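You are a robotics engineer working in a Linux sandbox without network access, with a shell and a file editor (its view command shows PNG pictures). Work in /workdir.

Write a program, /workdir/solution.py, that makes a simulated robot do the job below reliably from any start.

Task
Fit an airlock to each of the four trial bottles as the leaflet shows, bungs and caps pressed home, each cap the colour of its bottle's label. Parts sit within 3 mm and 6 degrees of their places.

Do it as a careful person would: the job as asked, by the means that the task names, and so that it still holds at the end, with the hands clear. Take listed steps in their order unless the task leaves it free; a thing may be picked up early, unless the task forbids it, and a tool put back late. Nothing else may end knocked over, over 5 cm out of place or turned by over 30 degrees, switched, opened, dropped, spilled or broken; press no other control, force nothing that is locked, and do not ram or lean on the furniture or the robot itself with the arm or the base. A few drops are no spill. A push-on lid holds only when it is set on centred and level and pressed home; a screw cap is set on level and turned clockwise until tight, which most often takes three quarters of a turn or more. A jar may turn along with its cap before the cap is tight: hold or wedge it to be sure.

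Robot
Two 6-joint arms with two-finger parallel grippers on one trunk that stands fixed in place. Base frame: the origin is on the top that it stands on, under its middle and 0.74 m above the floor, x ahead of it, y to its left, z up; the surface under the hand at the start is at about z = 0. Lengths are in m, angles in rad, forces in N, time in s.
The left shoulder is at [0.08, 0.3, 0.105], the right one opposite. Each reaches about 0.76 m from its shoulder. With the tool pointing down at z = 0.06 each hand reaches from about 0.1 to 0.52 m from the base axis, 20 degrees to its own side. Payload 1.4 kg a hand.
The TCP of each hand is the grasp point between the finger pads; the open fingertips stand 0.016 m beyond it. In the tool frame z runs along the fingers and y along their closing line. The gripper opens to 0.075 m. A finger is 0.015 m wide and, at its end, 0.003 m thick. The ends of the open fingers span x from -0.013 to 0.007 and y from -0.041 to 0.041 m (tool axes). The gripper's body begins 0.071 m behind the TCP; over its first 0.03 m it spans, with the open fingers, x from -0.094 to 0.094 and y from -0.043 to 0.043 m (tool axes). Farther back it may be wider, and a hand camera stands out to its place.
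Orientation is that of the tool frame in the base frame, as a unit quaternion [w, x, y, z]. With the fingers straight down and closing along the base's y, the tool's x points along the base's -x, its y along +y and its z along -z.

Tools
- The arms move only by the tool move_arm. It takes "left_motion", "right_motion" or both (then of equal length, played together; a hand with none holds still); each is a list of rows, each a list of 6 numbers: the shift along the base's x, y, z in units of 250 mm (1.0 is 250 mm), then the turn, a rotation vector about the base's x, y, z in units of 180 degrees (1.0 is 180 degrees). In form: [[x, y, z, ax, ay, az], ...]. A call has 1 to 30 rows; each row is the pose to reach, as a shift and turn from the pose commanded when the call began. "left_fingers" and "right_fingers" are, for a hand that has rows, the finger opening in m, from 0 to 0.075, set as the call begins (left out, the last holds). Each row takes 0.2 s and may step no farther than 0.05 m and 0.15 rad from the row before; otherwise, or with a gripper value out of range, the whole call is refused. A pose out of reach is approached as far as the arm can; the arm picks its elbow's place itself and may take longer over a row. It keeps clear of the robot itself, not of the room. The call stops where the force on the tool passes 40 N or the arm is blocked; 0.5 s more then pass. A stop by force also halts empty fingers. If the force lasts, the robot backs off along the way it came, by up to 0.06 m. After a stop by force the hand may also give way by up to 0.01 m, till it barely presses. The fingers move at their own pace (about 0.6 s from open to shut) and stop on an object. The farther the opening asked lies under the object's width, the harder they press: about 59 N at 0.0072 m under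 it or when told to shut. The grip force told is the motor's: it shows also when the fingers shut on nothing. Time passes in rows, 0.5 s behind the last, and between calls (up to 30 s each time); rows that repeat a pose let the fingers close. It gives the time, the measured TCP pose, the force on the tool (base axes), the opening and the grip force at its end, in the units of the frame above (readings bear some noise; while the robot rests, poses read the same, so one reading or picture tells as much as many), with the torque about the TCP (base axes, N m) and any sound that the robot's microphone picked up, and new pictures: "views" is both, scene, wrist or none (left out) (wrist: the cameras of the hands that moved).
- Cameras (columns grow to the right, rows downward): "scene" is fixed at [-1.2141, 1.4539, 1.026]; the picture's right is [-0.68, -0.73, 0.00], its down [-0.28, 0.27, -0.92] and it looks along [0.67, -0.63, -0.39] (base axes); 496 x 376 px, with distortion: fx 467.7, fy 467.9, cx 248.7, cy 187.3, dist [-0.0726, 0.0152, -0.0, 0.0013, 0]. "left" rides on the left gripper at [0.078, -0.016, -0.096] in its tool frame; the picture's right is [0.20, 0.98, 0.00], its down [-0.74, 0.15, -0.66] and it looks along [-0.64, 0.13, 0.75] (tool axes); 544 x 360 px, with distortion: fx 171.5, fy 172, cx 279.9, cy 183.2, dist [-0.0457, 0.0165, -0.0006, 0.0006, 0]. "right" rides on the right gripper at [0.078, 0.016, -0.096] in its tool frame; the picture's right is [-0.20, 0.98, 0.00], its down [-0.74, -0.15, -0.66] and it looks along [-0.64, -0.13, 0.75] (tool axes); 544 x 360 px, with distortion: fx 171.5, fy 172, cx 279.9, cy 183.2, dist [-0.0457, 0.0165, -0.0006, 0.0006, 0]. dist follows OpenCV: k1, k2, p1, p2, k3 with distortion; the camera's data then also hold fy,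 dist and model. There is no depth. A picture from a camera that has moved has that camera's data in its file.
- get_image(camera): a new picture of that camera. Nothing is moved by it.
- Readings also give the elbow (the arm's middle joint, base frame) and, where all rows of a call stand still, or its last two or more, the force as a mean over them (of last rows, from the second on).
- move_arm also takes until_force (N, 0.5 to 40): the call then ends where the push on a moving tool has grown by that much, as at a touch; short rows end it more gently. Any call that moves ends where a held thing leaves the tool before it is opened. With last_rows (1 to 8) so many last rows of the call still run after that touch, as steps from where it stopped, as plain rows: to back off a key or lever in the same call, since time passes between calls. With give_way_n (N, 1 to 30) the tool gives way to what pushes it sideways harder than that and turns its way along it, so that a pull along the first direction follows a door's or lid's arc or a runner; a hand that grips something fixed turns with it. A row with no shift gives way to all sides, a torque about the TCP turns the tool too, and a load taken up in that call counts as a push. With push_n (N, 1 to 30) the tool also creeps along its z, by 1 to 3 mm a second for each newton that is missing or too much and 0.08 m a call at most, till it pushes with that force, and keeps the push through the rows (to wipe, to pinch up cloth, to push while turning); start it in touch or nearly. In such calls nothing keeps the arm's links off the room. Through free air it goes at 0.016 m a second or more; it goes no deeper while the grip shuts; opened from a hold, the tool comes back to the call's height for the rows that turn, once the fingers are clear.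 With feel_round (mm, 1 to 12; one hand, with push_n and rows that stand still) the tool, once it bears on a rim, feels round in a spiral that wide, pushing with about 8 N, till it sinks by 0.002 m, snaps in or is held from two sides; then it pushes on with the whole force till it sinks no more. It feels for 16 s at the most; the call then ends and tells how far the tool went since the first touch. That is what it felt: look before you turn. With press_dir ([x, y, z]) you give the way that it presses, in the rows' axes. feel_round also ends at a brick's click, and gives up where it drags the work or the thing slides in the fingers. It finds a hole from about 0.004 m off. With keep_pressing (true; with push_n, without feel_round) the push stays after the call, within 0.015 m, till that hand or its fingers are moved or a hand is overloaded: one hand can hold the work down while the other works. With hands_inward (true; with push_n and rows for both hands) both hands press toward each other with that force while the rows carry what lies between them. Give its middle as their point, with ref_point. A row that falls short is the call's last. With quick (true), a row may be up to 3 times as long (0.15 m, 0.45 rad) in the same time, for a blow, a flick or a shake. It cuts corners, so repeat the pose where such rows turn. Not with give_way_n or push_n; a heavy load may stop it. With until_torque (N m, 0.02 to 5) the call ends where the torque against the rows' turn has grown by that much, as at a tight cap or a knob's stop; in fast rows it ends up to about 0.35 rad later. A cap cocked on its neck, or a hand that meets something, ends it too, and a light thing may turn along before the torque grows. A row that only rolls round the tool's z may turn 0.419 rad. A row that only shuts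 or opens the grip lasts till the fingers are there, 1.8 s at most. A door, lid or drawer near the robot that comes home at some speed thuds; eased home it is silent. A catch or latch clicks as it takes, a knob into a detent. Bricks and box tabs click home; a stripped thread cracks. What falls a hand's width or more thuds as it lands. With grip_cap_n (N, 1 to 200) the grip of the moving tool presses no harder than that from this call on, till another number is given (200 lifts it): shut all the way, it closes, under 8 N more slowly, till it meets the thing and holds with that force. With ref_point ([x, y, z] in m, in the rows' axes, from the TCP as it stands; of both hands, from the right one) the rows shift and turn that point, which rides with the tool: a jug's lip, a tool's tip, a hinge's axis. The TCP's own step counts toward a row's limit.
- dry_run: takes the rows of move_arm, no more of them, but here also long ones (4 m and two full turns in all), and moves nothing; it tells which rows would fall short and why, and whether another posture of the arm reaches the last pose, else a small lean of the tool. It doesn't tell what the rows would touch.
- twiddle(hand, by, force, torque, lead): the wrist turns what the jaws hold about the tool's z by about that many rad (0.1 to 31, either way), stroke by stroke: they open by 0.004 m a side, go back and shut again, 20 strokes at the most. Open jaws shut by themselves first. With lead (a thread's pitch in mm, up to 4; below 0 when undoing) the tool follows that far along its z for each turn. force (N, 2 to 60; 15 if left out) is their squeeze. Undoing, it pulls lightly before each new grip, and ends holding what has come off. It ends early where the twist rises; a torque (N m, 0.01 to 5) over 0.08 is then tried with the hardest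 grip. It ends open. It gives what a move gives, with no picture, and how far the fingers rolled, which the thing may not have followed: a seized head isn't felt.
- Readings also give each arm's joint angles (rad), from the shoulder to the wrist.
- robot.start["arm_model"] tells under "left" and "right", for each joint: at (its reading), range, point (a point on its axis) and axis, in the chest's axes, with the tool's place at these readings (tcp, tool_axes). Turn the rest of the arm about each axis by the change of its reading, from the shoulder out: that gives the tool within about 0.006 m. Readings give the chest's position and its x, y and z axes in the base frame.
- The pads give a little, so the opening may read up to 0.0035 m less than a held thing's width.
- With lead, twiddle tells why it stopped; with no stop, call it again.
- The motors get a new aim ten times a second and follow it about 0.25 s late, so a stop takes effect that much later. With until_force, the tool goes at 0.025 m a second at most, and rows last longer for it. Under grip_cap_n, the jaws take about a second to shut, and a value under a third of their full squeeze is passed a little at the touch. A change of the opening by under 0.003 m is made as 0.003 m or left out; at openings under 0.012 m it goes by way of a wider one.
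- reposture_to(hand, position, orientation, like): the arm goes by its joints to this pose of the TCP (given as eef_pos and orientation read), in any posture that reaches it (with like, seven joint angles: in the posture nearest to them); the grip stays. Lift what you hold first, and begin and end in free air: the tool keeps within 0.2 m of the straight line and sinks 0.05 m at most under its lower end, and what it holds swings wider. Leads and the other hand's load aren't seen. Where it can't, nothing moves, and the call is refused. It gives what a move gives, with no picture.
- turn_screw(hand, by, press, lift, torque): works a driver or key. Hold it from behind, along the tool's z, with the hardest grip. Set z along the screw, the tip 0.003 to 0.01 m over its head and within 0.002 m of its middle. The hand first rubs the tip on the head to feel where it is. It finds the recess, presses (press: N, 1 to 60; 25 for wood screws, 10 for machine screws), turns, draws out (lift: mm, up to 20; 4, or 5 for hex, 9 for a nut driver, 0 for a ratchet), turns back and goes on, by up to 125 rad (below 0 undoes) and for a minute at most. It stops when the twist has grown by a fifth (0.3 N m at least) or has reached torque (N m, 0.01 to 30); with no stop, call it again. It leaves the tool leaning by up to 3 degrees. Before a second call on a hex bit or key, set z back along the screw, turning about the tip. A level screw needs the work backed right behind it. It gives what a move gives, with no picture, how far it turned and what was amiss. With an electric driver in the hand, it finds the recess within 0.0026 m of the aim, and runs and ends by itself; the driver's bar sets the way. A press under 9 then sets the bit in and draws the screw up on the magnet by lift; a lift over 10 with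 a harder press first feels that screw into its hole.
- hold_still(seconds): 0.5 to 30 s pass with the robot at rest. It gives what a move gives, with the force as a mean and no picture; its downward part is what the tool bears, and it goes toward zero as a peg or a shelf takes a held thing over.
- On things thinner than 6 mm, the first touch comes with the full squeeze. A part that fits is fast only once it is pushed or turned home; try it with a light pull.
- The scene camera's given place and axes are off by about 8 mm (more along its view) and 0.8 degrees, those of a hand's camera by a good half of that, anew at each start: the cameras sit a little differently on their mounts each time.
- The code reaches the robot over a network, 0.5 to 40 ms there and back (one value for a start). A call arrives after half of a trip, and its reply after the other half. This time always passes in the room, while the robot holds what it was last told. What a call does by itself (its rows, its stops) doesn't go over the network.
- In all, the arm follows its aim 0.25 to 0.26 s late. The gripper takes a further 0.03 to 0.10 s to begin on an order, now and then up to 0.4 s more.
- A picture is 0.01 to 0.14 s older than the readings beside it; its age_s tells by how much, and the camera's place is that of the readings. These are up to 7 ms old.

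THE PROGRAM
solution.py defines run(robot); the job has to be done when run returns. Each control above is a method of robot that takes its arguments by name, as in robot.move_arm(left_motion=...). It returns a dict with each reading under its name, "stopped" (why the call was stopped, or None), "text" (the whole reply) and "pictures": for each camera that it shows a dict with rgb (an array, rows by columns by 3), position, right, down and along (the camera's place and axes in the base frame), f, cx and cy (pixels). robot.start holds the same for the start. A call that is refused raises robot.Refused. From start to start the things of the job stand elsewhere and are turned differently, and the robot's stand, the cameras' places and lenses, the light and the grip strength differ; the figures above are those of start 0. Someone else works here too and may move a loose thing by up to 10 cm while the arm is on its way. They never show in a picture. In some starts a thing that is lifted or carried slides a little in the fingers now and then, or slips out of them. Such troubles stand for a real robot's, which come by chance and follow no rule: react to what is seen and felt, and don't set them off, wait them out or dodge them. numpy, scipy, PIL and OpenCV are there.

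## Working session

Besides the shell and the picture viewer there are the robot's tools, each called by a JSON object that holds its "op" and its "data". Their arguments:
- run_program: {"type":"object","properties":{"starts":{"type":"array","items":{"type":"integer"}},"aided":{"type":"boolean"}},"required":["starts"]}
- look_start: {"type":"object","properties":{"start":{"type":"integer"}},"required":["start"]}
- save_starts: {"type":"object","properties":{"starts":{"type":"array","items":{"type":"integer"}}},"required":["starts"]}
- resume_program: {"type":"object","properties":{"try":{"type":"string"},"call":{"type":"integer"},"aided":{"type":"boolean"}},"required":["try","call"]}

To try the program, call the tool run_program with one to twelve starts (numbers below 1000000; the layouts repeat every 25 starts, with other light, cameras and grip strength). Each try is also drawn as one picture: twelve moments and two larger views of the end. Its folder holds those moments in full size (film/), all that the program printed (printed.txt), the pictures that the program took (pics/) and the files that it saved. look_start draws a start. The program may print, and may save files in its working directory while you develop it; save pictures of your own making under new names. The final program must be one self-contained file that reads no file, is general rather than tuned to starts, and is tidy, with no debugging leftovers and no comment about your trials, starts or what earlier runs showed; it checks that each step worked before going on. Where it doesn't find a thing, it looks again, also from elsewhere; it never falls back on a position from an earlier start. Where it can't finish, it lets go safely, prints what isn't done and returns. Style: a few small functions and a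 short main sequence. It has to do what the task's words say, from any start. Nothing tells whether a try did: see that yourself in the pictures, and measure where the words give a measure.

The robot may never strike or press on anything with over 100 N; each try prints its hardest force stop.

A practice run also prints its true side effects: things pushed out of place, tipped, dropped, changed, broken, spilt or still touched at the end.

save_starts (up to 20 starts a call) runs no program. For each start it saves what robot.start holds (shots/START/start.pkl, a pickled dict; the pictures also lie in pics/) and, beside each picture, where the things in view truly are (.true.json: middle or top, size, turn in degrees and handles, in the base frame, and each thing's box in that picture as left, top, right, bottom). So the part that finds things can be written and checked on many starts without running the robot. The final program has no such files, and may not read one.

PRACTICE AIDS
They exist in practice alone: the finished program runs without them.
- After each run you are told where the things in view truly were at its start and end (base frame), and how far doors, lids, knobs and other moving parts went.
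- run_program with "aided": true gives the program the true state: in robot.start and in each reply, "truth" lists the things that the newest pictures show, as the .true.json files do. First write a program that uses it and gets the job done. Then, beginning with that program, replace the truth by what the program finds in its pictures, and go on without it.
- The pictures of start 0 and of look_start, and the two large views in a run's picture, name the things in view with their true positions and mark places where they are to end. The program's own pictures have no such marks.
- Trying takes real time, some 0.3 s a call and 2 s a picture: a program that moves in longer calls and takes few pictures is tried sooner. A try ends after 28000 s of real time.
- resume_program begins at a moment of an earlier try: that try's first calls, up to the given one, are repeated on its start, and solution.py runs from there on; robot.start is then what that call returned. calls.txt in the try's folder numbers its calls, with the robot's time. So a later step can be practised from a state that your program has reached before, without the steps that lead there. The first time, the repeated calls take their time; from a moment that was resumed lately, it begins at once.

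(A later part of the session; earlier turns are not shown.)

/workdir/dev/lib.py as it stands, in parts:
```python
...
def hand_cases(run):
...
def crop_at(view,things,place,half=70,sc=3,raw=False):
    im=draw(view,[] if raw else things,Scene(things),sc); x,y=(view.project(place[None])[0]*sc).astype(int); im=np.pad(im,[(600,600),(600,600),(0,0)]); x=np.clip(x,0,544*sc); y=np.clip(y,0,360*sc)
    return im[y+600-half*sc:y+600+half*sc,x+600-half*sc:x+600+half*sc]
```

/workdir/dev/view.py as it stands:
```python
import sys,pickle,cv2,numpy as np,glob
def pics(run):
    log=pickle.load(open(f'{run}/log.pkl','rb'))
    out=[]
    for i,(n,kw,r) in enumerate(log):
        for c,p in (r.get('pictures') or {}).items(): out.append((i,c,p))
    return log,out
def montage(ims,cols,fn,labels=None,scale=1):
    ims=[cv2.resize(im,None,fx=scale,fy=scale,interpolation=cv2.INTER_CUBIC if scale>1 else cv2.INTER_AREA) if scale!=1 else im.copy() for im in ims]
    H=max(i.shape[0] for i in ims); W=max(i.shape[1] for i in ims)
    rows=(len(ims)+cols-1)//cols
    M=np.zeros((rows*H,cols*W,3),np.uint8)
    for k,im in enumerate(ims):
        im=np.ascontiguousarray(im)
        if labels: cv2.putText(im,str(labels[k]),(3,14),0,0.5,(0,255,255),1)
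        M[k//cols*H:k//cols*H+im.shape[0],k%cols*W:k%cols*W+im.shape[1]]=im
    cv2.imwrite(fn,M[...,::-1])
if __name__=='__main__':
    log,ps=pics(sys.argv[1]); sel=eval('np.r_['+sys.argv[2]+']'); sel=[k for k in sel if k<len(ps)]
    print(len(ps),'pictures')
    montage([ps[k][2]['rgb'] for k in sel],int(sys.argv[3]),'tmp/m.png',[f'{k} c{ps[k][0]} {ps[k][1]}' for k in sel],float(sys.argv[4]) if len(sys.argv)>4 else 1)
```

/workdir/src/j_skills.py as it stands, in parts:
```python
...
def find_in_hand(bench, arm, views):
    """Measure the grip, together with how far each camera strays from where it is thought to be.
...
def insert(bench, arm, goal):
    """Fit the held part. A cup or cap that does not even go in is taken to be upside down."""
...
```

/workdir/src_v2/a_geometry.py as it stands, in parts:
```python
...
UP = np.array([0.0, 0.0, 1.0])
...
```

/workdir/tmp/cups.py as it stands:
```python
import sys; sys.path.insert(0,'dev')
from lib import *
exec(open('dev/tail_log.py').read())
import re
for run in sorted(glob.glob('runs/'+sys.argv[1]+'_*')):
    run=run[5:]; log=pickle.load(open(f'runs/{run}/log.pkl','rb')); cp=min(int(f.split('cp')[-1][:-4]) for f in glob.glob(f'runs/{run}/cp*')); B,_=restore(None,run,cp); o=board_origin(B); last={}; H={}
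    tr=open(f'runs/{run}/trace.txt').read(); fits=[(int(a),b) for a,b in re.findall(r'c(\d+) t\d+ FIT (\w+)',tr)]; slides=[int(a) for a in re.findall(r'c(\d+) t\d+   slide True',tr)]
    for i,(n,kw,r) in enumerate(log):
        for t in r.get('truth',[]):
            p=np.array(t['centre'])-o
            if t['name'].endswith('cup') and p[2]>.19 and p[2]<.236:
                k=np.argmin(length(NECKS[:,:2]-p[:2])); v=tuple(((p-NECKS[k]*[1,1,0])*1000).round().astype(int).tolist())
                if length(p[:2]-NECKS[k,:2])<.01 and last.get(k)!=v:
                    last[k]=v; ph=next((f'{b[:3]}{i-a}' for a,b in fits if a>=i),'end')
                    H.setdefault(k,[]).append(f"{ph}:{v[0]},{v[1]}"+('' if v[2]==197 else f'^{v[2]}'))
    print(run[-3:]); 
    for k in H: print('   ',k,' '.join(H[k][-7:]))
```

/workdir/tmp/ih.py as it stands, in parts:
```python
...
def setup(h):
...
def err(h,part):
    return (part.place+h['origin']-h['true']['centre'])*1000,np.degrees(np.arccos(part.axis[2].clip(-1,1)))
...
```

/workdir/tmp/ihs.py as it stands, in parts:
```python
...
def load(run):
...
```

View /workdir/tmp/m.png

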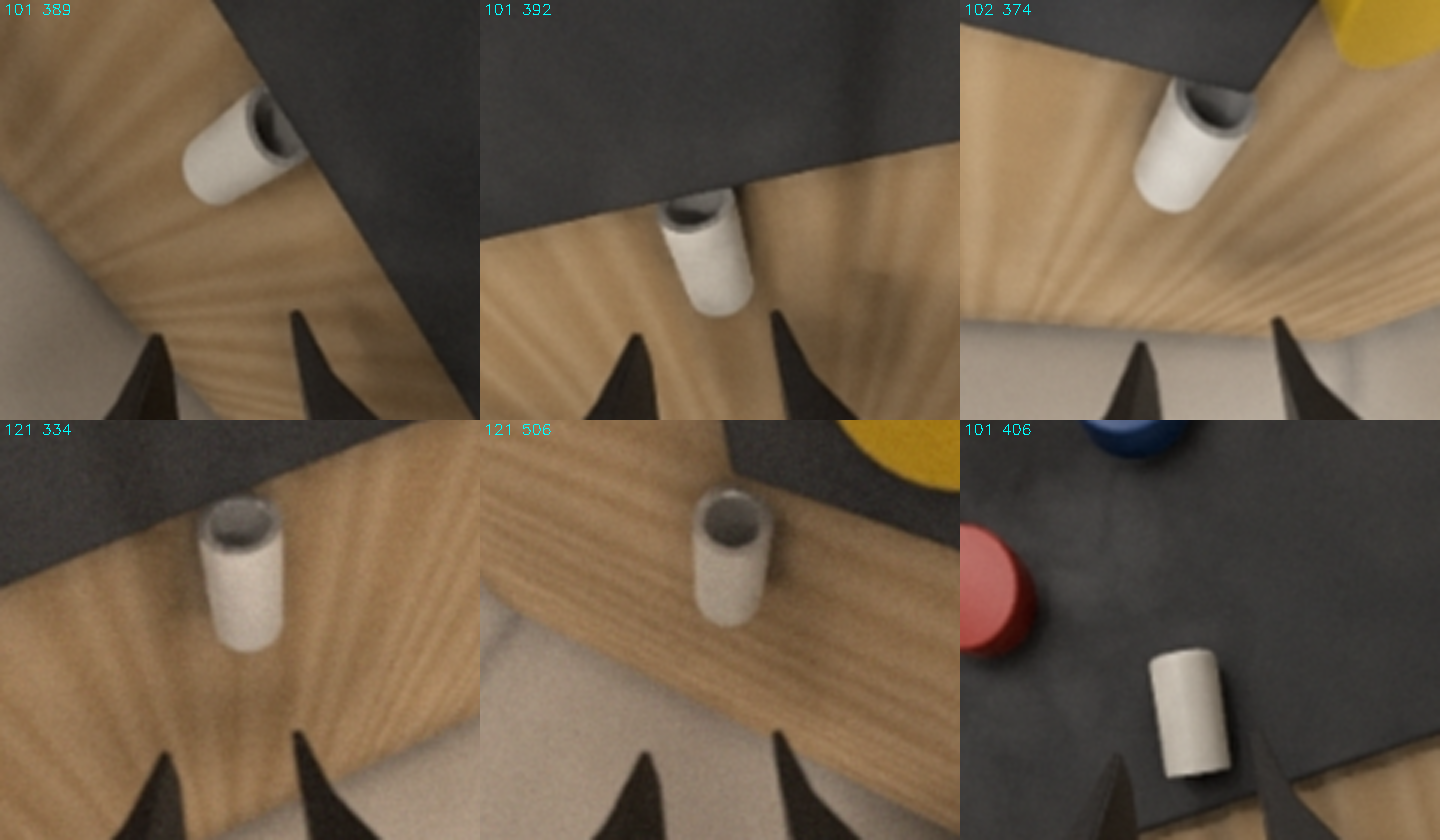

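```bash
cd /workdir && python3 tmp/cups.py 028 2>&1 | cut -c1-150; grep -h "home" runs/028_*/trace.txt | grep -v TROUBLE | cut -d' ' -f3- | cut -c1-130 | head -50
```

```text
101
    3 blu-19:-2,2 blu-18:-1,2 blu-17:-4,-1 blu-16:-2,1 blu-6:-1,1 blu-5:-2,1 red-19:-2,2
    2 cup-5:-2,0^223 cup-4:-1,0^222 cup-3:0,0^224 cup-2:-1,0 gre-7:-1,-1 red-14:-1,0 red-2:-1,8^205
    1 cup-2:0,0 yel-12:1,-1 yel-11:2,-1 yel-6:1,-2 yel-4:0,-1 red-26:0,0 red-2:0,8^202
    0 red-10:-2,4^226 red-9:-1,4^226 red-8:0,5^227 red-7:2,2^227 red-6:3,0^226 red-5:2,5^226 red-4:-3,8^226
102
    3 cup-8:-1,1^224 cup-7:0,1^221 cup-5:0,2^222 cup-4:0,1^221 cup-3:-1,2^223 cup-2:-1,3
    2 gre-18:-3,1 gre-17:-3,-1 gre-16:-3,0 gre-7:-3,-1 gre-5:-2,-1 gre-4:-3,-1 gre-3:-2,-1
    1 cup-8:-2,1^218 cup-7:-2,0^220 cup-6:-1,1^221 cup-5:-1,2^217 cup-4:-2,0^215 cup-3:-2,-1^219 cup-2:-1,-1
    0 cup-2:-2,0 red-23:-1,1 red-21:-2,-1 red-20:-1,1 red-7:-3,0 red-5:-3,-1 red-4:-3,0
104
    3 cup-3:-2,0^221 cup-2:-2,2 blu-7:-1,2 blu-6:-2,2 blu-5:-1,2 blu-4:-2,2 blu-2:-1,2
    2 cup-5:-2,0^222 cup-4:-1,-1^219 cup-3:-1,-1^220 cup-2:-2,-3 gre-3:-2,-3^198 gre-2:-2,-3
    1 cup-4:-1,1^222 cup-3:-1,1^221 cup-2:-2,1 yel-7:-3,1 yel-6:-3,2 yel-4:-3,1 yel-2:-2,2
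    0 cup-7:-2,0^219 cup-6:-1,0^219 cup-5:-2,-1^219 cup-4:-2,0^219 cup-3:-2,0^215 cup-2:-1,-4 red-6:-1,-3
106
    3 cup-4:-1,-1^222 cup-3:-1,-1^220 cup-2:-1,-3 blu-6:-2,-3 blu-5:-1,-3 blu-4:-2,-3 blu-2:-1,-3
    2 cup-2:0,-1 gre-17:1,-1 gre-16:1,0 gre-15:0,-2 gre-14:0,-1 gre-7:0,-2 gre-3:-1,-2
    1 cup-4:-2,-2^220 cup-3:-1,-1^220 cup-2:-1,0 yel-19:-2,-1 yel-18:-1,1 yel-5:-1,0
    0 cup-5:-1,1^223 cup-4:-2,1^221 cup-3:-1,0^222 cup-2:-1,1 red-7:1,1 red-6:1,0 red-5:0,0
111
    3 cup-5:0,1^221 cup-4:-1,0^220 cup-3:0,0^223 cup-2:0,1 blu-7:1,1 blu-4:0,1 blu-2:1,1
    2 cup-5:0,-1^220 cup-4:1,-1^216 cup-3:0,-1^218 cup-2:-1,-2 gre-7:0,-2
    1 cup-5:-1,1^220 cup-4:-1,0^218 cup-3:-1,0^217 cup-2:-1,0 yel-7:0,1 yel-6:-1,0
    0 cup-5:-2,1^235 cup-4:-2,0^219 cup-3:-2,0^218 cup-2:-2,2 red-7:-3,2 red-6:-3,1
116
    3 cup-4:-1,0^220 cup-3:-1,1^220 cup-2:-1,1 blu-5:-1,0
    2 cup-4:0,0^220 cup-3:0,0^222 cup-2:-1,1 gre-14:0,2 gre-13:-1,1 gre-5:-2,1 gre-3:-1,1
    1 cup-4:0,1^220 cup-3:0,1^218 cup-2:0,1^220 cup-1:1,1 yel-7:0,1 yel-6:0,0 yel-5:1,1
    0 cup-2:-1,1 red-16:0,2 red-15:-1,0 red-14:-2,-1 red-13:-1,0 red-7:-1,1 red-6:-1,0
117
    3 blu-6:-1,0 blu-5:0,0 blu-4:-1,0 blu-3:-1,0^198 blu-2:0,0 yel-5:-1,0 red-6:0,0
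    2 cup-5:1,0^222 cup-4:1,0^220 cup-3:1,1^222 cup-2:2,1 gre-4:1,0 gre-3:2,0 gre-2:2,1
    1 cup-4:-3,-1^218 cup-3:-3,-1^220 cup-2:-3,0 yel-5:-3,-1 yel-4:-3,0 yel-3:-4,0^198 yel-2:-3,0
    0 cup-7:-3,0^218 cup-6:-2,-1^223 cup-5:-2,1^218 cup-4:-1,1^218 cup-2:0,1 red-7:-1,2 red-6:0,1
118
    3 cup-5:-1,0^218 cup-4:-2,1^219 cup-3:-1,1^220 cup-2:-2,1
    2 cup-5:-1,1^220 cup-4:0,1^220 cup-2:-1,0 gre-7:0,1 gre-4:-1,1 gre-3:0,1^198 gre-2:0,1
    1 cup-6:0,-1^233 cup-5:1,-1^219 cup-4:0,-2^219 cup-3:1,-1^217 cup-2:1,0
    0 cup-4:-1,0^222 cup-3:-1,0^220 cup-2:0,0 red-7:-1,-1 red-6:0,0 red-5:0,-1 red-3:1,-1
120
    3 cup-4:-1,0^219 cup-3:-1,0^217 cup-2:1,-2 blu-7:1,-1 blu-4:0,-1 blu-3:0,0 blu-2:0,-1
    2 cup-6:1,0^221 cup-5:1,0^219 cup-4:1,1^219 cup-3:1,1^220 cup-2:2,2 gre-7:1,2 gre-2:2,2
    1 cup-6:0,1^221 cup-5:1,0^221 cup-4:1,1^220 cup-3:1,0^220 cup-2:0,0 yel-7:0,1
    0 red-21:-2,-1 red-13:-2,-2 red-12:-1,1 red-8:0,2 red-7:0,1 red-6:-1,0 red-5:-1,1
121
    3 cup-4:1,0^219 cup-3:0,-1^218 cup-2:-1,-2 blu-21:1,-1 blu-20:2,-1 blu-19:-2,-2 blu-5:-3,-2
    2 cup-2:2,0 cup-33:2,1 cup-32:2,0 cup-27:2,1 gre-7:2,0 gre-6:2,1 gre-5:2,0
    1 cup-5:0,1^234 cup-4:0,0^221 cup-3:0,0^219 cup-2:0,1 yel-6:0,0 yel-3:0,0^198 yel-2:0,0
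    0 cup-7:0,1^218 cup-6:0,1^220 cup-5:0,0^218 cup-3:0,0^221 cup-2:-1,0 red-4:-1,-1 red-3:-1,0
122
    3 cup-4:-2,1^221 cup-3:-2,0^222 cup-2:-2,2 blu-7:-3,2 blu-5:-2,2 blu-4:-3,1 blu-3:-2,2
    2 cup-3:-1,-1^222 cup-2:-1,-3 gre-22:-1,-2 gre-21:-1,-4 gre-20:0,-1 gre-6:1,0 gre-5:0,-2
    1 cup-4:2,0^222 cup-3:2,1^224 cup-2:0,0 gre-6:0,1 yel-7:0,0 yel-4:0,-1 yel-3:-1,-1
    0 cup-5:-1,-1^217 cup-4:-1,1^217 cup-3:-1,1^214 cup-2:0,1 cup-1:-1,1 red-7:1,1 red-6:0,1
124
    3 cup-5:-1,0^221 cup-4:0,1^223 cup-3:0,1^221 cup-2:-1,1 blu-7:-1,2 blu-6:-1,1
    2 cup-5:0,1^235 cup-4:-1,0^220 cup-3:-1,1^219 cup-2:-1,0 gre-6:0,2 gre-5:-1,1
    1 yel-8:-2,-1 yel-7:-1,0 yel-6:-2,0 yel-5:-1,0 yel-4:-2,0 yel-3:-1,0 yel-2:-1,-1
    0 cup-5:-1,-1^221 cup-4:-1,-1^219 cup-3:-1,0^222 cup-2:0,0 red-12:-1,-1 red-11:1,0 red-6:2,0
  home [-0.3  0.5 -0.5] [ -60.5 -119.7  220. ] err [ 0.2  0.8 -0.6] tilt 0.3/3 true [ -61. -120.  220.]
  home [ 0.1 -0.2  0.6] [-61.6 -41.3 224.9] err [-1.5 -1.4  1.5] tilt 0.3/1 true [-60. -40. 224.]
  home [ 0.2 -0.  -0.7] [-60.9  39.5 215.8] err [-0.7 -0.5 -0.9] tilt 0.5/1 true [-60.  40. 216.]
  home [ 2.6 -1.7  2.9] [-60.1 120.1 221.5] err [ 2.5 -1.6 -2.6] tilt 0.9/166 true [-60. 120. 227.]
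  home [0.2 0.2 1.4] [ -60.9 -119.3  221.4] err [ 0.3 -1.1 -0.2] tilt 0.4/3 true [ -61. -118.  223.]
  home [-0.3  0.1 -1.9] [-61.3 -39.8 220.7] err [-0.7  0.3  0.8] tilt 0.2/1 true [-61. -40. 218.]
  home [-1.2 -1.3  1.1] [-61.3  39.9 218.8] err [-0.4 -0.4  0.9] tilt 0.1/1 true [-62.  39. 219.]
  home [0.3 1.2 1.2] [-59.1 119.  214.8] err [ 1.1  0.2 -4. ] tilt 0.2/1 true [-60. 120. 220.]
  home [-0.2 -0.  -0.7] [ -60.5 -119.5  221.4] err [ 1.3  0.5 -0.3] tilt 0.2/3 true [ -62. -120.  221.]
  home [ 0.  -0.2 -0.3] [-61.7 -40.2 220.8] err [-0.6  0.6  0.6] tilt 0.3/7 true [-61. -41. 220.]
  home [0.1 0.2 0.5] [-61.4  40.1 221.5] err [-0.2 -0.7  1. ] tilt 0.3/2 true [-61.  41. 221.]
  home [ 0.3  0.3 -2.1] [-61.  120.6 217.3] err [1.3 0.9 0.3] tilt 0.2/3 true [-62. 120. 215.]
  home [-0.1 -0.   0.1] [ -61.8 -119.2  219.4] err [-0.9  1.8 -0.5] tilt 0.0/4 true [ -61. -121.  220.]
  home [-0.1 -0.2  0.9] [-61.5 -40.2 222.9] err [-0.6 -0.4  0.8] tilt 0.5/1 true [-61. -40. 223.]
  home [-0.3 -0.3  1. ] [-61.3  39.5 220.4] err [-0.6  0.2  1.4] tilt 0.4/3 true [-61.  39. 220.]
  home [ 0.3 -0.2  0.1] [-60.3 120.5 221.2] err [ 1.1  0.3 -0.7] tilt 0.3/1 true [-61. 120. 222.]
  home [ 0.7 -0.3  2.8] [ -60.8 -119.8  220.4] err [-0.1 -0.2  0.2] tilt 0.2/1 true [ -60. -120.  223.]
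  home [ 0.1 -0.3  0.4] [-59.5 -38.7 217.4] err [ 0.6  2.  -0.1] tilt 0.2/3 true [-60. -41. 218.]
  home [-0.1 -0.2 -1. ] [-62.1  40.4 218.8] err [-1.2  0.2  0.8] tilt 0.5/1 true [-61.  40. 217.]
  home [ 0.3 -0.3 -0.1] [-61.6 120.1 219. ] err [ 0.7 -0.2  0.9] tilt 0.3/2 true [-62. 120. 218.]
  home [ 0.1 -0.   1.1] [ -60.5 -119.9  219.9] err [ 0.5 -0.9  0.9] tilt 0.2/0 true [ -61. -119.  220.]
  home [ 0.2 -0.3  1.4] [-60.9 -40.3 222. ] err [-0.7 -0.6  1.4] tilt 0.5/1 true [-60. -40. 222.]
  home [0.2 0.2 0.5] [-60.6  39.5 222.2] err [-0.4 -1.3  2.6] tilt 0.1/2 true [-60.  41. 220.]
  home [-0.3  0.   1.2] [-60.2 120.1 221.7] err [ 0.6 -0.9  2. ] tilt 0.5/1 true [-61. 121. 221.]
  home [-0.2  0.1  0.3] [ -59.9 -119.9  219. ] err [-1.1  2.2  0.3] tilt 0.4/3 true [ -59. -122.  219.]
  home [-0.3  0.   0.8] [-60.7 -39.4 222.9] err [-2.  -0.3  1.7] tilt 0.1/2 true [-59. -39. 222.]
  home [-0.   0.2  0.1] [-61.4  39.3 220.3] err [1.6 0.5 0.3] tilt 0.2/3 true [-63.  39. 220.]
  home [0.6 1.4 0.4] [-60.5 119.9 217.9] err [1.1 0.3 0.4] tilt 0.5/2 true [-61. 121. 218.]
  home [0.2 0.1 0.8] [ -60.8 -120.   219.6] err [ 0.4 -0.9  0.3] tilt 0.3/3 true [ -61. -119.  220.]
  home [ 0.2 -0.  -0.3] [-60.4 -39.8 220.8] err [-0.2 -0.8  0.5] tilt 0.1/3 true [-60. -39. 220.]
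  home [ 0.1  0.3 -0.7] [-59.9  39.8 217.5] err [-0.8  1.2 -0.3] tilt 0.2/3 true [-59.  39. 217.]
  home [-0.1  0.4  0.9] [-59.6 120.  219.3] err [1.3 0.4 0.2] tilt 0.2/1 true [-61. 120. 220.]
  home [-0.4 -0.3 -0.5] [ -61.2 -120.   216.1] err [-0.5 -0.3 -1.4] tilt 0.4/5 true [ -61. -120.  217.]
  home [-0.2  0.3  0.1] [-59.9 -38.9 219.4] err [-1.1  0.5 -0.5] tilt 0.1/3 true [-59. -39. 220.]
  home [ 0.1 -0.1  0.1] [-60.   40.5 220.8] err [-0.8  0.4  0.8] tilt 0.2/2 true [-59.  40. 220.]
  home [-0.1  0.   4.2] [-62.1 119.7 218.1] err [-2.2 -0.3  1.3] tilt 0.5/1 true [-60. 120. 221.]
  home [-0.3 -0.1 -0.3] [ -60.9 -120.3  219.6] err [-1.2  0.7  1.3] tilt 0.3/1 true [ -60. -121.  218.]
  home [-0.   0.2  0.2] [-59.7 -39.4 220.1] err [-1.7 -0.2  0.2] tilt 0.3/2 true [-58. -39. 220.]
  home [0.3 0.2 0.7] [-61.4  41.6 219.1] err [-1.   1.9  0.8] tilt 0.3/4 true [-60.  40. 219.]
  home [ 0.2 -0.5  2. ] [-59.9 120.6 220.4] err [0.3 0.1 1.4] tilt 0.8/1 true [-60. 120. 221.]
  home [-0.6  0.2 -0.1] [ -60.9 -121.   222.1] err [ 0.5 -0.8  0.1] tilt 0.4/4 true [ -62. -120.  222.]
  home [-0.4 -0.1  1.2] [-60.7 -40.8 222.9] err [-0.1  0.1  2. ] tilt 0.2/4 true [-61. -41. 222.]
  home [-0.   0.3  1.3] [-60.5  40.5 224. ] err [-2.5 -0.1  1.4] tilt 0.5/2 true [-58.  41. 224.]
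  home [ 0.1  1.6 -1.4] [-60.2 120.5 218.7] err [0.9 1.  3.3] tilt 0.9/1 true [-61. 121. 214.]
  home [-0.2  0.   0.4] [ -60.8 -119.8  221.5] err [-1.  -0.8  1. ] tilt 0.1/1 true [ -60. -119.  221.]
  home [0.1 0.2 0.3] [-61.2 -39.1 218.8] err [-0.1  0.1  0.1] tilt 0.4/2 true [-61. -39. 219.]
  home [ 0.1 -0.3  0.1] [-61.1  40.3 218.3] err [-1.  -0.   0.3] tilt 0.1/2 true [-60.  40. 218.]
  home [ 0.1 -0.1  2.3] [-61.5 119.8 220.2] err [-0.4 -0.3  0.5] tilt 0.4/1 true [-61. 120. 222.]
```

```bash
cd /workdir && cat tmp/hov.py; cat tmp/fin.py; tail -30 runs/028_start104/printed.txt | cut -c1-200
```

```text
# cache of hover views: (run,n,kind,colour,view dict,planned place,truth(centre,tilt),others)
import os; os.environ['OMP_NUM_THREADS']=os.environ['OPENBLAS_NUM_THREADS']='1'
import sys,re; sys.path.insert(0,'dev')
from lib import *
import lib
exec(open('dev/tail_log.py').read())
def build(run):
    name=os.path.basename(run); fn=f'cache/hov_{name}.pkl'
    if os.path.exists(fn): return pickle.load(open(fn,'rb'))
    log=pickle.load(open(run+'/log.pkl','rb')); cps=sorted(int(f.split('cp')[-1][:-4]) for f in glob.glob(run+'/cp*')); out=[]; plan_=None
    for l in open(run+'/trace.txt').read().splitlines():
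        m=re.match(r'c(\d+) t\d+ plan (\w+) (\w+) \[(.*?)\]',l)
        if m:
            n0=int(m[1]); side,col,pl=m[2],m[3],np.array(m[4].split(),float)/1000
            n=next((i for i in range(n0+1,min(n0+9,len(log))) if log[i][0]=='get_image'),None)
            if n is None or log[n][1]['camera']!=side: continue
            cp=max(c for c in cps if c<=n0); B,_=restore(None,name,cp); arm=B.arms[side=='right']; o=board_origin(B)
            ps=[p for p in B.loose if p.colour==col and length(p.place-pl)<.002]
            if not ps: continue
            r=log[n][2]; last=next(log[i][2] for i in range(n,0,-1) if 'left_eef_pos' in log[i][2])
            for a in B.arms: a.take(last); a.load=None
            class R:
                def get_image(s,camera): return r
            arm.robot=R(); v=B.look(arm); T=[t for t in r.get('truth',[]) if t['name'].endswith(ps[0].kind.name) and (ps[0].kind is not CAP or t['name'].startswith(col))]
            if not T: continue
            t=min(T,key=lambda t:length(np.array(t['centre'])-o-pl))
            out.append(dict(run=name[-3:],n=n,kind=ps[0].kind.name,colour=col,pose=ps[0].pose,view={**v.__dict__,'image':r['pictures'][side]['rgb'],'maps':{}},true=np.array(t['centre'])-o,tilt=t['tilt'],leaf=[f for f in B.fixtures if len(f.shape.solids)==1 and abs(f.pose[0,2])>.3][0].pose,others=[(p.kind.name,p.pose) for p in B.loose+B.fitted if p is not ps[0]]))
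    pickle.dump(out,open(fn,'wb')); return out
def case(h):
    v=View.__new__(View); v.__dict__=dict(h['view']); v.maps={}; v.image=cv2.GaussianBlur(v.image.astype(np.float32),(0,0),.7)
    b=Bench.__new__(Bench); b.fixtures=FURNITURE+[Thing(LEAFLET.shape,h['leaf'])]; p=Part(KINDS[h['kind']],h['pose'],h['colour']); b.loose=[Part(KINDS[k],q,k) for k,q in h['others']]+[p]; b.fitted=[]; b.not_there=[]; b.strictness=1
    b.look_at=lambda *a:b.__dict__.update(second=True) or []
    return b,p,v
def one(run):
    cv2.setNumThreads(1); out=[]; rf=lib.refine; S=[]
    lib.refine=lambda *a,**k:S.append(rf(*a,**k)) or S[-1]
    for h in build(run):
        if h['kind'] not in KIND: continue
        b,p,v=case(h); S.clear()
        try: look_closely(b,p,v); ok=1
        except Trouble: ok=0
        tl=np.degrees(np.arccos(p.axis[2].clip(-1,1)))
        out.append((h['run'],h['n'],h['kind'],h['tilt'],S[0],ok,length(p.place-h['true'])*1000,abs(tl-h['tilt']),length(h['pose'][:3,3]-h['true'])*1000))
    lib.refine=rf; return out
if __name__=='__main__':
    from multiprocessing import Pool
    KIND=sys.argv[2]; runs=sorted(r for p in sys.argv[1].split(',') for r in glob.glob(f'runs/{p}*'))
    for s in sys.argv[3:] or ['']:
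        exec(s,lib.__dict__); R=sum(Pool(2).map(one,runs),[]); print(s[:100])
        for k in KINDS:
            for nm,Q in (('standing',[r for r in R if r[2]==k and r[3]<30]),('lying',[r for r in R if r[2]==k and r[3]>=30])):
                G=[r for r in Q if r[8]<15]
                if G: print(' ',k,nm,len(G),'score min/med %.2f %.2f'%(min(r[4] for r in G),np.median([r[4] for r in G])),'err med %.1f rms %.1f'%(np.median([r[6] for r in G]),np.sqrt(np.mean([r[6]**2 for r in G]))),*[f'{r[0]}/{r[1]}:s{r[4]:.2f},e{r[6]:.0f},t{r[7]:.0f}' for r in G if r[6]>3.3 or r[4]<.36 or r[7]>8],'GONE',*[f'{r[0]}/{r[1]}:s{r[4]:.2f},d{r[8]:.0f},e{r[6]:.0f}' for r in Q if r[8]>=15])
import sys; sys.path.insert(0,'dev')
from lib import *
exec(open('dev/tail_log.py').read())
for run in sorted(r for p in sys.argv[1].split(',') for r in glob.glob(f'runs/{p}*')):
    run=run[5:]; log=pickle.load(open(f'runs/{run}/log.pkl','rb')); cp=min(int(f.split('cp')[-1][:-4]) for f in glob.glob(f'runs/{run}/cp*')); B,_=restore(None,run,cp); o=board_origin(B); L={}
    for i,(n,kw,r) in enumerate(log):
        for t in r.get('truth',[]):
            p=np.array(t['centre'])-o; k=np.argmin(length(NECKS[:,:2]-p[:2])); nm=t['name'].split()[-1]
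            if length(p[:2]-NECKS[k,:2])<.012 and (p[2]>.14 and p[2]<.228 or nm=='bottle'):
                v=((p-NECKS[k]*[1,1,0])*1000).round().astype(int); L[k,nm]=f"{v[0]},{v[1]},{v[2]}/{t.get('tilt',0):.0f}"
    print(run[-3:],' | '.join(' '.join(L.get((k,n),'-') for n in('bung','body','cup','cap')) for k in range(4)))
print([t for t in r.get('truth',[])][:3])
calls 542 time 1062 cpu 68 fitted 16
```

```bash
cd /workdir && for s in 104 106 120 122; do echo == $s; grep -B9 " home \[" runs/028_start$s/trace.txt | grep "plan\|hand \|home\|slide\|grab" | cut -d' ' -f3- | cut -c1-125 ; done; cat tmp/ihs.py
```

```text
== 104
  slide True [-0.2  0.1 23.9]/5 [-0.  -0.1  1.9]/-1
plan right cup [ 108.9 -324.9   28. ] tilt 0 pitch 45 merit 0.90 goal
  grab w 20.8 g 13
  hand 2 [ 0.7  0.2 -1.1  2.4] err [ 0.4 -0.6 -1.1] tilt 1.9/3 true [ -59. -121.  273.]
  slide True [ 0.4  0.1 17.4]/1 [0.1 0.2 1.5]/0
  home [-0.2 -0.  -0.7] [ -60.5 -119.5  221.4] err [ 1.3  0.5 -0.3] tilt 0.2/3 true [ -62. -120.  221.]
plan right cup [  38.7 -288.4   28. ] tilt 0 pitch 45 merit 0.90 goal
  grab w 20.8 g 14
  hand 2 [-0.3  0.7 -0.1 -6. ] err [-0.2  0.5  0.5] tilt 6.3/2 true [-60. -40. 271.]
  hand 2 [ 0.1  0.5 -1.1 -0.7] err [0.1 0.5 0.3] tilt 1.4/6 true [-62. -42. 271.]
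  slide True [ 0.3  0.7 15.7]/0 [-0.8  0.5  2.4]/2
  home [ 0.  -0.2 -0.3] [-61.7 -40.2 220.8] err [-0.6  0.6  0.6] tilt 0.3/7 true [-61. -41. 220.]
plan right cup [ -37.9 -275.3   28. ] tilt 0 pitch 45 merit 0.90 goal
  grab w 20.8 g 13
  hand 2 [-0.9  0.2 -2.1 -1.6] err [-0.  -0.8 -0.5] tilt 2.0/1 true [-60.  40. 273.]
  slide True [-0.2 -1.1 18.1]/2 [-0.2  0.3  1.2]/1
  home [0.1 0.2 0.5] [-61.4  40.1 221.5] err [-0.2 -0.7  1. ] tilt 0.3/2 true [-61.  41. 221.]
plan right cup [ 182.8 -260.    10.6] tilt 89 pitch 130 merit 0.22 DETOUR [  80. -165.   20.]
  grab w 20.8 g 13
plan right cup [  80. -165.   20.] tilt 90 pitch 70 merit 0.70 goal
  grab w 20.4 g 14
  hand 2 [ 0.7 -0.1  0.7  0.3] err [ 0.  -0.4 -0.1] tilt 0.6/3 true [-59. 118. 271.]
  slide True [-0.7 -1.  16.4]/1 [-0.6  0.   0.8]/-0
  home [ 0.3  0.3 -2.1] [-61.  120.6 217.3] err [1.3 0.9 0.3] tilt 0.2/3 true [-62. 120. 215.]
== 106
  slide True [ 0.2 -0.6 13.6]/2 [ 0.6 -0.8  0.2]/1
plan right cup [  31.8 -239.2   28. ] tilt 0 pitch 45 merit 0.90 goal
  grab w 20.8 g 14
  hand 2 [-2.  -0.5  1.2 -3.7] err [ 0.4  1.4 -0. ] tilt 4.5/3 true [ -59. -121.  271.]
  slide True [ 0.2 -0.8 17.9]/1 [ 0.2 -0.2  1.9]/-0
  home [-0.1 -0.   0.1] [ -61.8 -119.2  219.4] err [-0.9  1.8 -0.5] tilt 0.0/4 true [ -61. -121.  220.]
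plan right cup [ -69.6 -273.5   28. ] tilt 0 pitch 45 merit 0.90 goal
  grab w 20.7 g 14
  hand 2 [-0.7 -0.2 -2.3 -0.5] err [-0.4 -0.5  1.2] tilt 0.6/1 true [-56. -40. 272.]
  slide True [-0.2  0.2 17. ]/2 [1.1 0.5 1.6]/0
  home [-0.1 -0.2  0.9] [-61.5 -40.2 222.9] err [-0.6 -0.4  0.8] tilt 0.5/1 true [-61. -40. 223.]
plan right cup [ -46.3 -229.3   28. ] tilt 0 pitch 45 merit 0.90 goal
  grab w 20.8 g 14
  hand 2 [ 0.2  0.2 -0.8  2.6] err [-0.  -0.1  0.7] tilt 2.7/0 true [-60.  39. 269.]
  slide True [ 1.3  0.7 17.4]/1 [-0.6 -0.8  0.7]/-1
  home [-0.3 -0.3  1. ] [-61.3  39.5 220.4] err [-0.6  0.2  1.4] tilt 0.4/3 true [-61.  39. 220.]
plan left cup [-138.7 -114.1   28. ] tilt 0 pitch 45 merit 0.89 goal
  grab w 20.6 g 14
  hand 2 [-1.7  0.5 -0.4  0. ] err [ 1.5  0.  -0.3] tilt 0.4/1 true [-60. 119. 272.]
  slide True [ 0.1  0.3 17.2]/-0 [-0.2 -0.6  1.6]/-2
  home [ 0.3 -0.2  0.1] [-60.3 120.5 221.2] err [ 1.1  0.3 -0.7] tilt 0.3/1 true [-61. 120. 222.]
== 120
  slide True [-0.4  0.1 12. ]/-0 [-0.6 -0.5  1.9]/1
plan right cup [-117.2 -335.5   28. ] tilt 0 pitch 45 merit 0.90 goal
  grab w 20.4 g 16
  hand 2 [-0.9 -0.6  2.7 -2.9] err [ 0.6 -0.2 -0.2] tilt 3.0/5 true [ -56. -119.  269.]
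  slide True [ 0.6  0.6 16.3]/-0 [-0.6 -0.6  1.8]/1
  home [-0.4 -0.3 -0.5] [ -61.2 -120.   216.1] err [-0.5 -0.3 -1.4] tilt 0.4/5 true [ -61. -120.  217.]
plan left cup [-149.2 -198.    28. ] tilt 0 pitch 45 merit 0.90 goal
  grab w 21.1 g 14
  hand 2 [-0.3 -0.2 -1.4 -0.4] err [-0.1  0.8 -0.1] tilt 1.3/3 true [-61. -42. 273.]
  slide True [-0.5  0.9 16.4]/2 [-0.3 -1.   2.1]/0
  home [-0.2  0.3  0.1] [-59.9 -38.9 219.4] err [-1.1  0.5 -0.5] tilt 0.1/3 true [-59. -39. 220.]
plan left cup [  41.1 -292.9   28. ] tilt 0 pitch 45 merit 0.89 goal
  grab w 20.4 g 14
  hand 2 [-1.5  0.3 -3.  -1.4] err [-1.  -0.1  1.2] tilt 1.7/0 true [-59.  38. 273.]
  slide True [ 0.6 -1.  16.2]/0 [-0.7  1.   1.2]/2
  home [ 0.1 -0.1  0.1] [-60.   40.5 220.8] err [-0.8  0.4  0.8] tilt 0.2/2 true [-59.  40. 220.]
plan right cup [ 197.9 -363.4   10.7] tilt 89 pitch 110 merit 0.30 DETOUR [  65. -285.   20.]
  grab w 20.4 g 17
plan right cup [  65. -285.   20.] tilt 90 pitch 80 merit 0.62 goal
  grab w 20.4 g 15
  hand 2 [ 0.6 -0.2 -1.6 -4.9] err [-1.9  0.3  1. ] tilt 5.4/4 true [-57. 118. 272.]
  slide True [ 0.7  1.1 15.3]/1 [-0.4 -0.6  0.5]/0
  home [-0.1  0.   4.2] [-62.1 119.7 218.1] err [-2.2 -0.3  1.3] tilt 0.5/1 true [-60. 120. 221.]
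== 122
  slide True [-0.1 -1.1 26.1]/3 [-0.8  2.7  7.4]/2
plan right cup [  69.4 -375.2   28. ] tilt 0 pitch 45 merit 0.90 goal
  grab w 20.7 g 13
  hand 2 [-0.3 -0.  -1.6  4.6] err [-0.2 -0.9 -0.5] tilt 4.3/6 true [ -61. -120.  274.]
  slide True [-0.  -0.2 17.1]/1 [-0.4  0.5  1. ]/2
  home [-0.6  0.2 -0.1] [ -60.9 -121.   222.1] err [ 0.5 -0.8  0.1] tilt 0.4/4 true [ -62. -120.  222.]
plan left cup [-125.8 -299.5   28. ] tilt 0 pitch 45 merit 0.90 goal
plan right cup [ -32.7 -238.9   28. ] tilt 0 pitch 45 merit 0.90 goal
  grab w 20.7 g 13
  hand 2 [ 0.9 -0.6 -4.6 -1.8] err [-0.6  0.4  1.2] tilt 2.4/5 true [-61. -41. 271.]
  slide True [-1.   0.2 16.1]/2 [-0.9  1.4 -0.1]/3
  home [-0.4 -0.1  1.2] [-60.7 -40.8 222.9] err [-0.1  0.1  2. ] tilt 0.2/4 true [-61. -41. 222.]
plan left cup [-125.6 -306.7   28.1] tilt 0 pitch 45 merit 0.90 goal
  grab w 20.7 g 14
  hand 2 [-0.8  0.5 -4.4 -2.8] err [-1.4  0.7  2. ] tilt 2.7/1 true [-60.  38. 272.]
  slide True [-0.3  0.5 16.6]/1 [0.1 0.1 1.1]/2
  home [-0.   0.3  1.3] [-60.5  40.5 224. ] err [-2.5 -0.1  1.4] tilt 0.5/2 true [-58.  41. 224.]
plan right cup [-177.8 -109.6   10.5] tilt 91 pitch 80 merit 0.51 goal
  grab w 20.7 g 12
  hand 2 [ 2.5  0.2 -2.7 -3.6] err [-0.6  0.3  1. ] tilt 3.8/3 true [-61. 118. 264.]
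  slide True [-0.   1.2 13.1]/0 [-0.2  0.1  0.7]/0
  home [ 0.1  1.6 -1.4] [-60.2 120.5 218.7] err [0.9 1.  3.3] tilt 0.9/1 true [-61. 121. 214.]
import sys; sys.path.insert(0,'tmp')
from ih import *
from multiprocessing import Pool
def load(run):
    fn=f'cache/ih_{run}.pkl'
    if not os.path.exists(fn):
        H=[h for h in hand_cases(f'runs/{run}') if len(h['views'])==2 and h['true'] and (h['n']<400 or 'start116' not in run)]
        for h in H: h['views']=[{**v.__dict__,'image':None} for v in h['views']]
        pickle.dump(H,open(fn,'wb'))
    H=pickle.load(open(fn,'rb'))
    for h in H:
        V=[]
        for d in h['views']: v=View.__new__(View); v.__dict__=d; v.image=cv2.GaussianBlur(v.rgb.astype(np.float32),(0,0),.7); V.append(v)
        h['views']=V
    return H
def one(run):
    cv2.setNumThreads(1); out=[]
    for h in load(run):
        b,arm,V=setup(h); find_in_hand(b,arm,V); e,tl=err(h,arm.load); out.append((run[-3:],h['n'],h['kind'],e,tl,h['true']['tilt']))
    return out
def stats(runs,show=2.2):
    R=sum(Pool(2).map(one,runs),[])
    for k in KINDS:
        E=np.array([r[3] for r in R if r[2]==k]); T=np.array([r[4]-r[5] for r in R if r[2]==k])
        if len(E): print(' ',k,len(E),'mean',E.mean(0).round(1),'rms xy %.2f z %.2f tilt %.2f'%(np.sqrt((E[:,:2]**2).sum(1).mean()),np.sqrt((E[:,2]**2).mean()),np.sqrt((T**2).mean())),*[f'{r[0]}/{r[1]}:{length(r[3][:2]):.1f}' for r in R if r[2]==k and length(r[3][:2])>show])
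if __name__=='__main__':
    runs=[os.path.basename(r) for p in sys.argv[1].split(',') for r in sorted(glob.glob(f'runs/{p}'))]
    for s in sys.argv[2:] or ['']:
        exec(s,lib.__dict__); print(s); stats(runs)
```

```bash
cd /workdir; cat tmp/ih.py; cat tmp/cv.py; python3 - <<'E'
import sys; sys.path.insert(0,'dev')
from lib import *
H=hand_cases('runs/028_start122')
for h in H:
    if h['kind']=='cup': print(h['n'],h['true'])
E
```

```text
import os; os.environ['OMP_NUM_THREADS']=os.environ['OPENBLAS_NUM_THREADS']='1'
import sys; sys.path.insert(0,'dev')
from lib import *
import lib
class FA(Arm):
    def __init__(s,h):
        s.T=h['tool']; s.opening=h['opening']; s.load=Part(KINDS[h['kind']],s.T@h['old'],h['colour']); s.grip=h['old'].copy()
        class M: mount=h['mount'] if 'mount' in h else inverse(s.T)@[v for v in h['views'] if v.cam==h['side']][0].pose
        s.model=M
    tool=property(lambda s:s.T)
def setup(h):
    arm=FA(h); b=Bench.__new__(Bench); b.fixtures=list(FURNITURE); b.loose=[]; b.fitted=[]
    for t in h['truth']:
        for k in (BUNG,BODY,CAP):
            for n in NECKS:
                if t['name'].endswith(k.name) and length(np.array(t['centre'])-h['origin']-n-k.seat*UP)<.003: b.fitted.append(Part(k,frame(n+k.seat*UP),k.name))
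    if 'fitted' in h: b.fitted=[Part(KINDS[k],p,k) for k,p in h['fitted']]
    V=sorted(h['views'],key=lambda v:v.cam!=h['side'])
    for v in V:
        if not hasattr(v,'pose0'):
            v.pose0=v.pose; arm.blank_out(v)
            if v.cam!=h['side']:
                o=FA(h); o.T=v.pose@inverse(frame([.078,.016 if v.cam=='right' else -.016,-.096],np.array([[-.2,.98,0],[-.74,-.15,-.66],[-.64,-.13,.75]] if v.cam=='right' else [[.2,.98,0],[-.74,.15,-.66],[-.64,.13,.75]]).T)); o.opening=.045; o.blank_out(v)
        v.pose=v.pose0
    return b,arm,V
def err(h,part):
    return (part.place+h['origin']-h['true']['centre'])*1000,np.degrees(np.arccos(part.axis[2].clip(-1,1)))
if __name__=='__main__':
  for run in sys.argv[1].split(','):
    for h in hand_cases(glob.glob(f'runs/{run}*')[0]):
        if len(h['views'])<2 or not h['true'] or h['kind'] not in sys.argv[2]: continue
        b,arm,V=setup(h); t=time.time(); st=find_in_hand(b,arm,V); e,tl=err(h,arm.load); P0=arm.load.pose; g=arm.grip; tip=lambda P:carry(P,-arm.load.kind.half_length*UP[None])[0]
        s=''
        for k in range(3):
            b,arm,V=setup(h); arm.grip=nudged(g,RANDOM.uniform(-1,1,6)*[.006,0,.006,0,.3,0]); find_in_hand(b,arm,V); s+=f' {length(tip(arm.load.pose)-tip(P0))*1000:.1f}'
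        print(h['n'],h['kind'],'err',e.round(1),f"tilt {tl:.1f}/{h['true']['tilt']}",'stray',((carry(st,P0[None,:3,3])[0]-P0[:3,3])*1000).round(1),'grip',(step_between(h['old'],g)*SC)[[0,1,2,4]].round(1),'rep',s)
import sys; sys.path.insert(0,'tmp')
from ihs import *
ims=[];lab=[]
for run in sys.argv[1].split(','):
    H=[h for h in load('022_start'+run) if h['kind']==sys.argv[2]][:int(sys.argv[3])]
    for h in H:
        b,arm,V=setup(h); find_in_hand(b,arm,V); e,_=err(h,arm.load)
        for v in V:
            ims.append(crop_at(v,[arm.load]+b.fitted,arm.load.place-.025*UP,60,3,raw=len(sys.argv)>4)); lab.append(f'{run} {e.round(1)}')
montage(ims,4,'tmp/m.png',lab,1)
315 {'name': 'inner cup', 'centre': [0.294, -0.07, 0.274], 'size': [0.022, 0.022, 0.038], 'yaw': 25.0, 'tilt': 6, 'foot_top_z': [0.253, 0.295]}
352 {'name': 'inner cup', 'centre': [0.294, 0.009, 0.271], 'size': [0.022, 0.022, 0.038], 'yaw': -89.0, 'tilt': 5, 'foot_top_z': [0.251, 0.292]}
381 {'name': 'inner cup', 'centre': [0.295, 0.088, 0.272], 'size': [0.022, 0.022, 0.038], 'yaw': 44.0, 'tilt': 1, 'foot_top_z': [0.253, 0.292]}
414 {'name': 'inner cup', 'centre': [0.294, 0.168, 0.264], 'size': [0.022, 0.022, 0.038], 'yaw': -2.0, 'tilt': 3, 'foot_top_z': [0.245, 0.284]}
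```

```bash
cd /workdir && cat > tmp/cv.py <<'E'
import sys; sys.path.insert(0,'tmp')
from ihs import *
ims=[];lab=[]
for a in sys.argv[1].split(','):
    run,ns=a.split(':'); H=[h for h in load(run.replace('_','_start')) if h['kind']=='cup']
    for i in ns:
        h=H[int(i)]; b,arm,V=setup(h); find_in_hand(b,arm,V); e,tl=err(h,arm.load)
        for v in V:
            ims.append(crop_at(v,[arm.load]+b.fitted,arm.load.place-.015*UP,45,4,raw=len(sys.argv)>2)); lab.append(f"{run} {e.round(1)} {tl:.0f}/{h['true']['tilt']}")
montage(ims,4,'tmp/m.png',lab,1)
E
python3 tmp/cv.py 028_122:01,028_120:01,028_104:12
```

```text
(no output)
```

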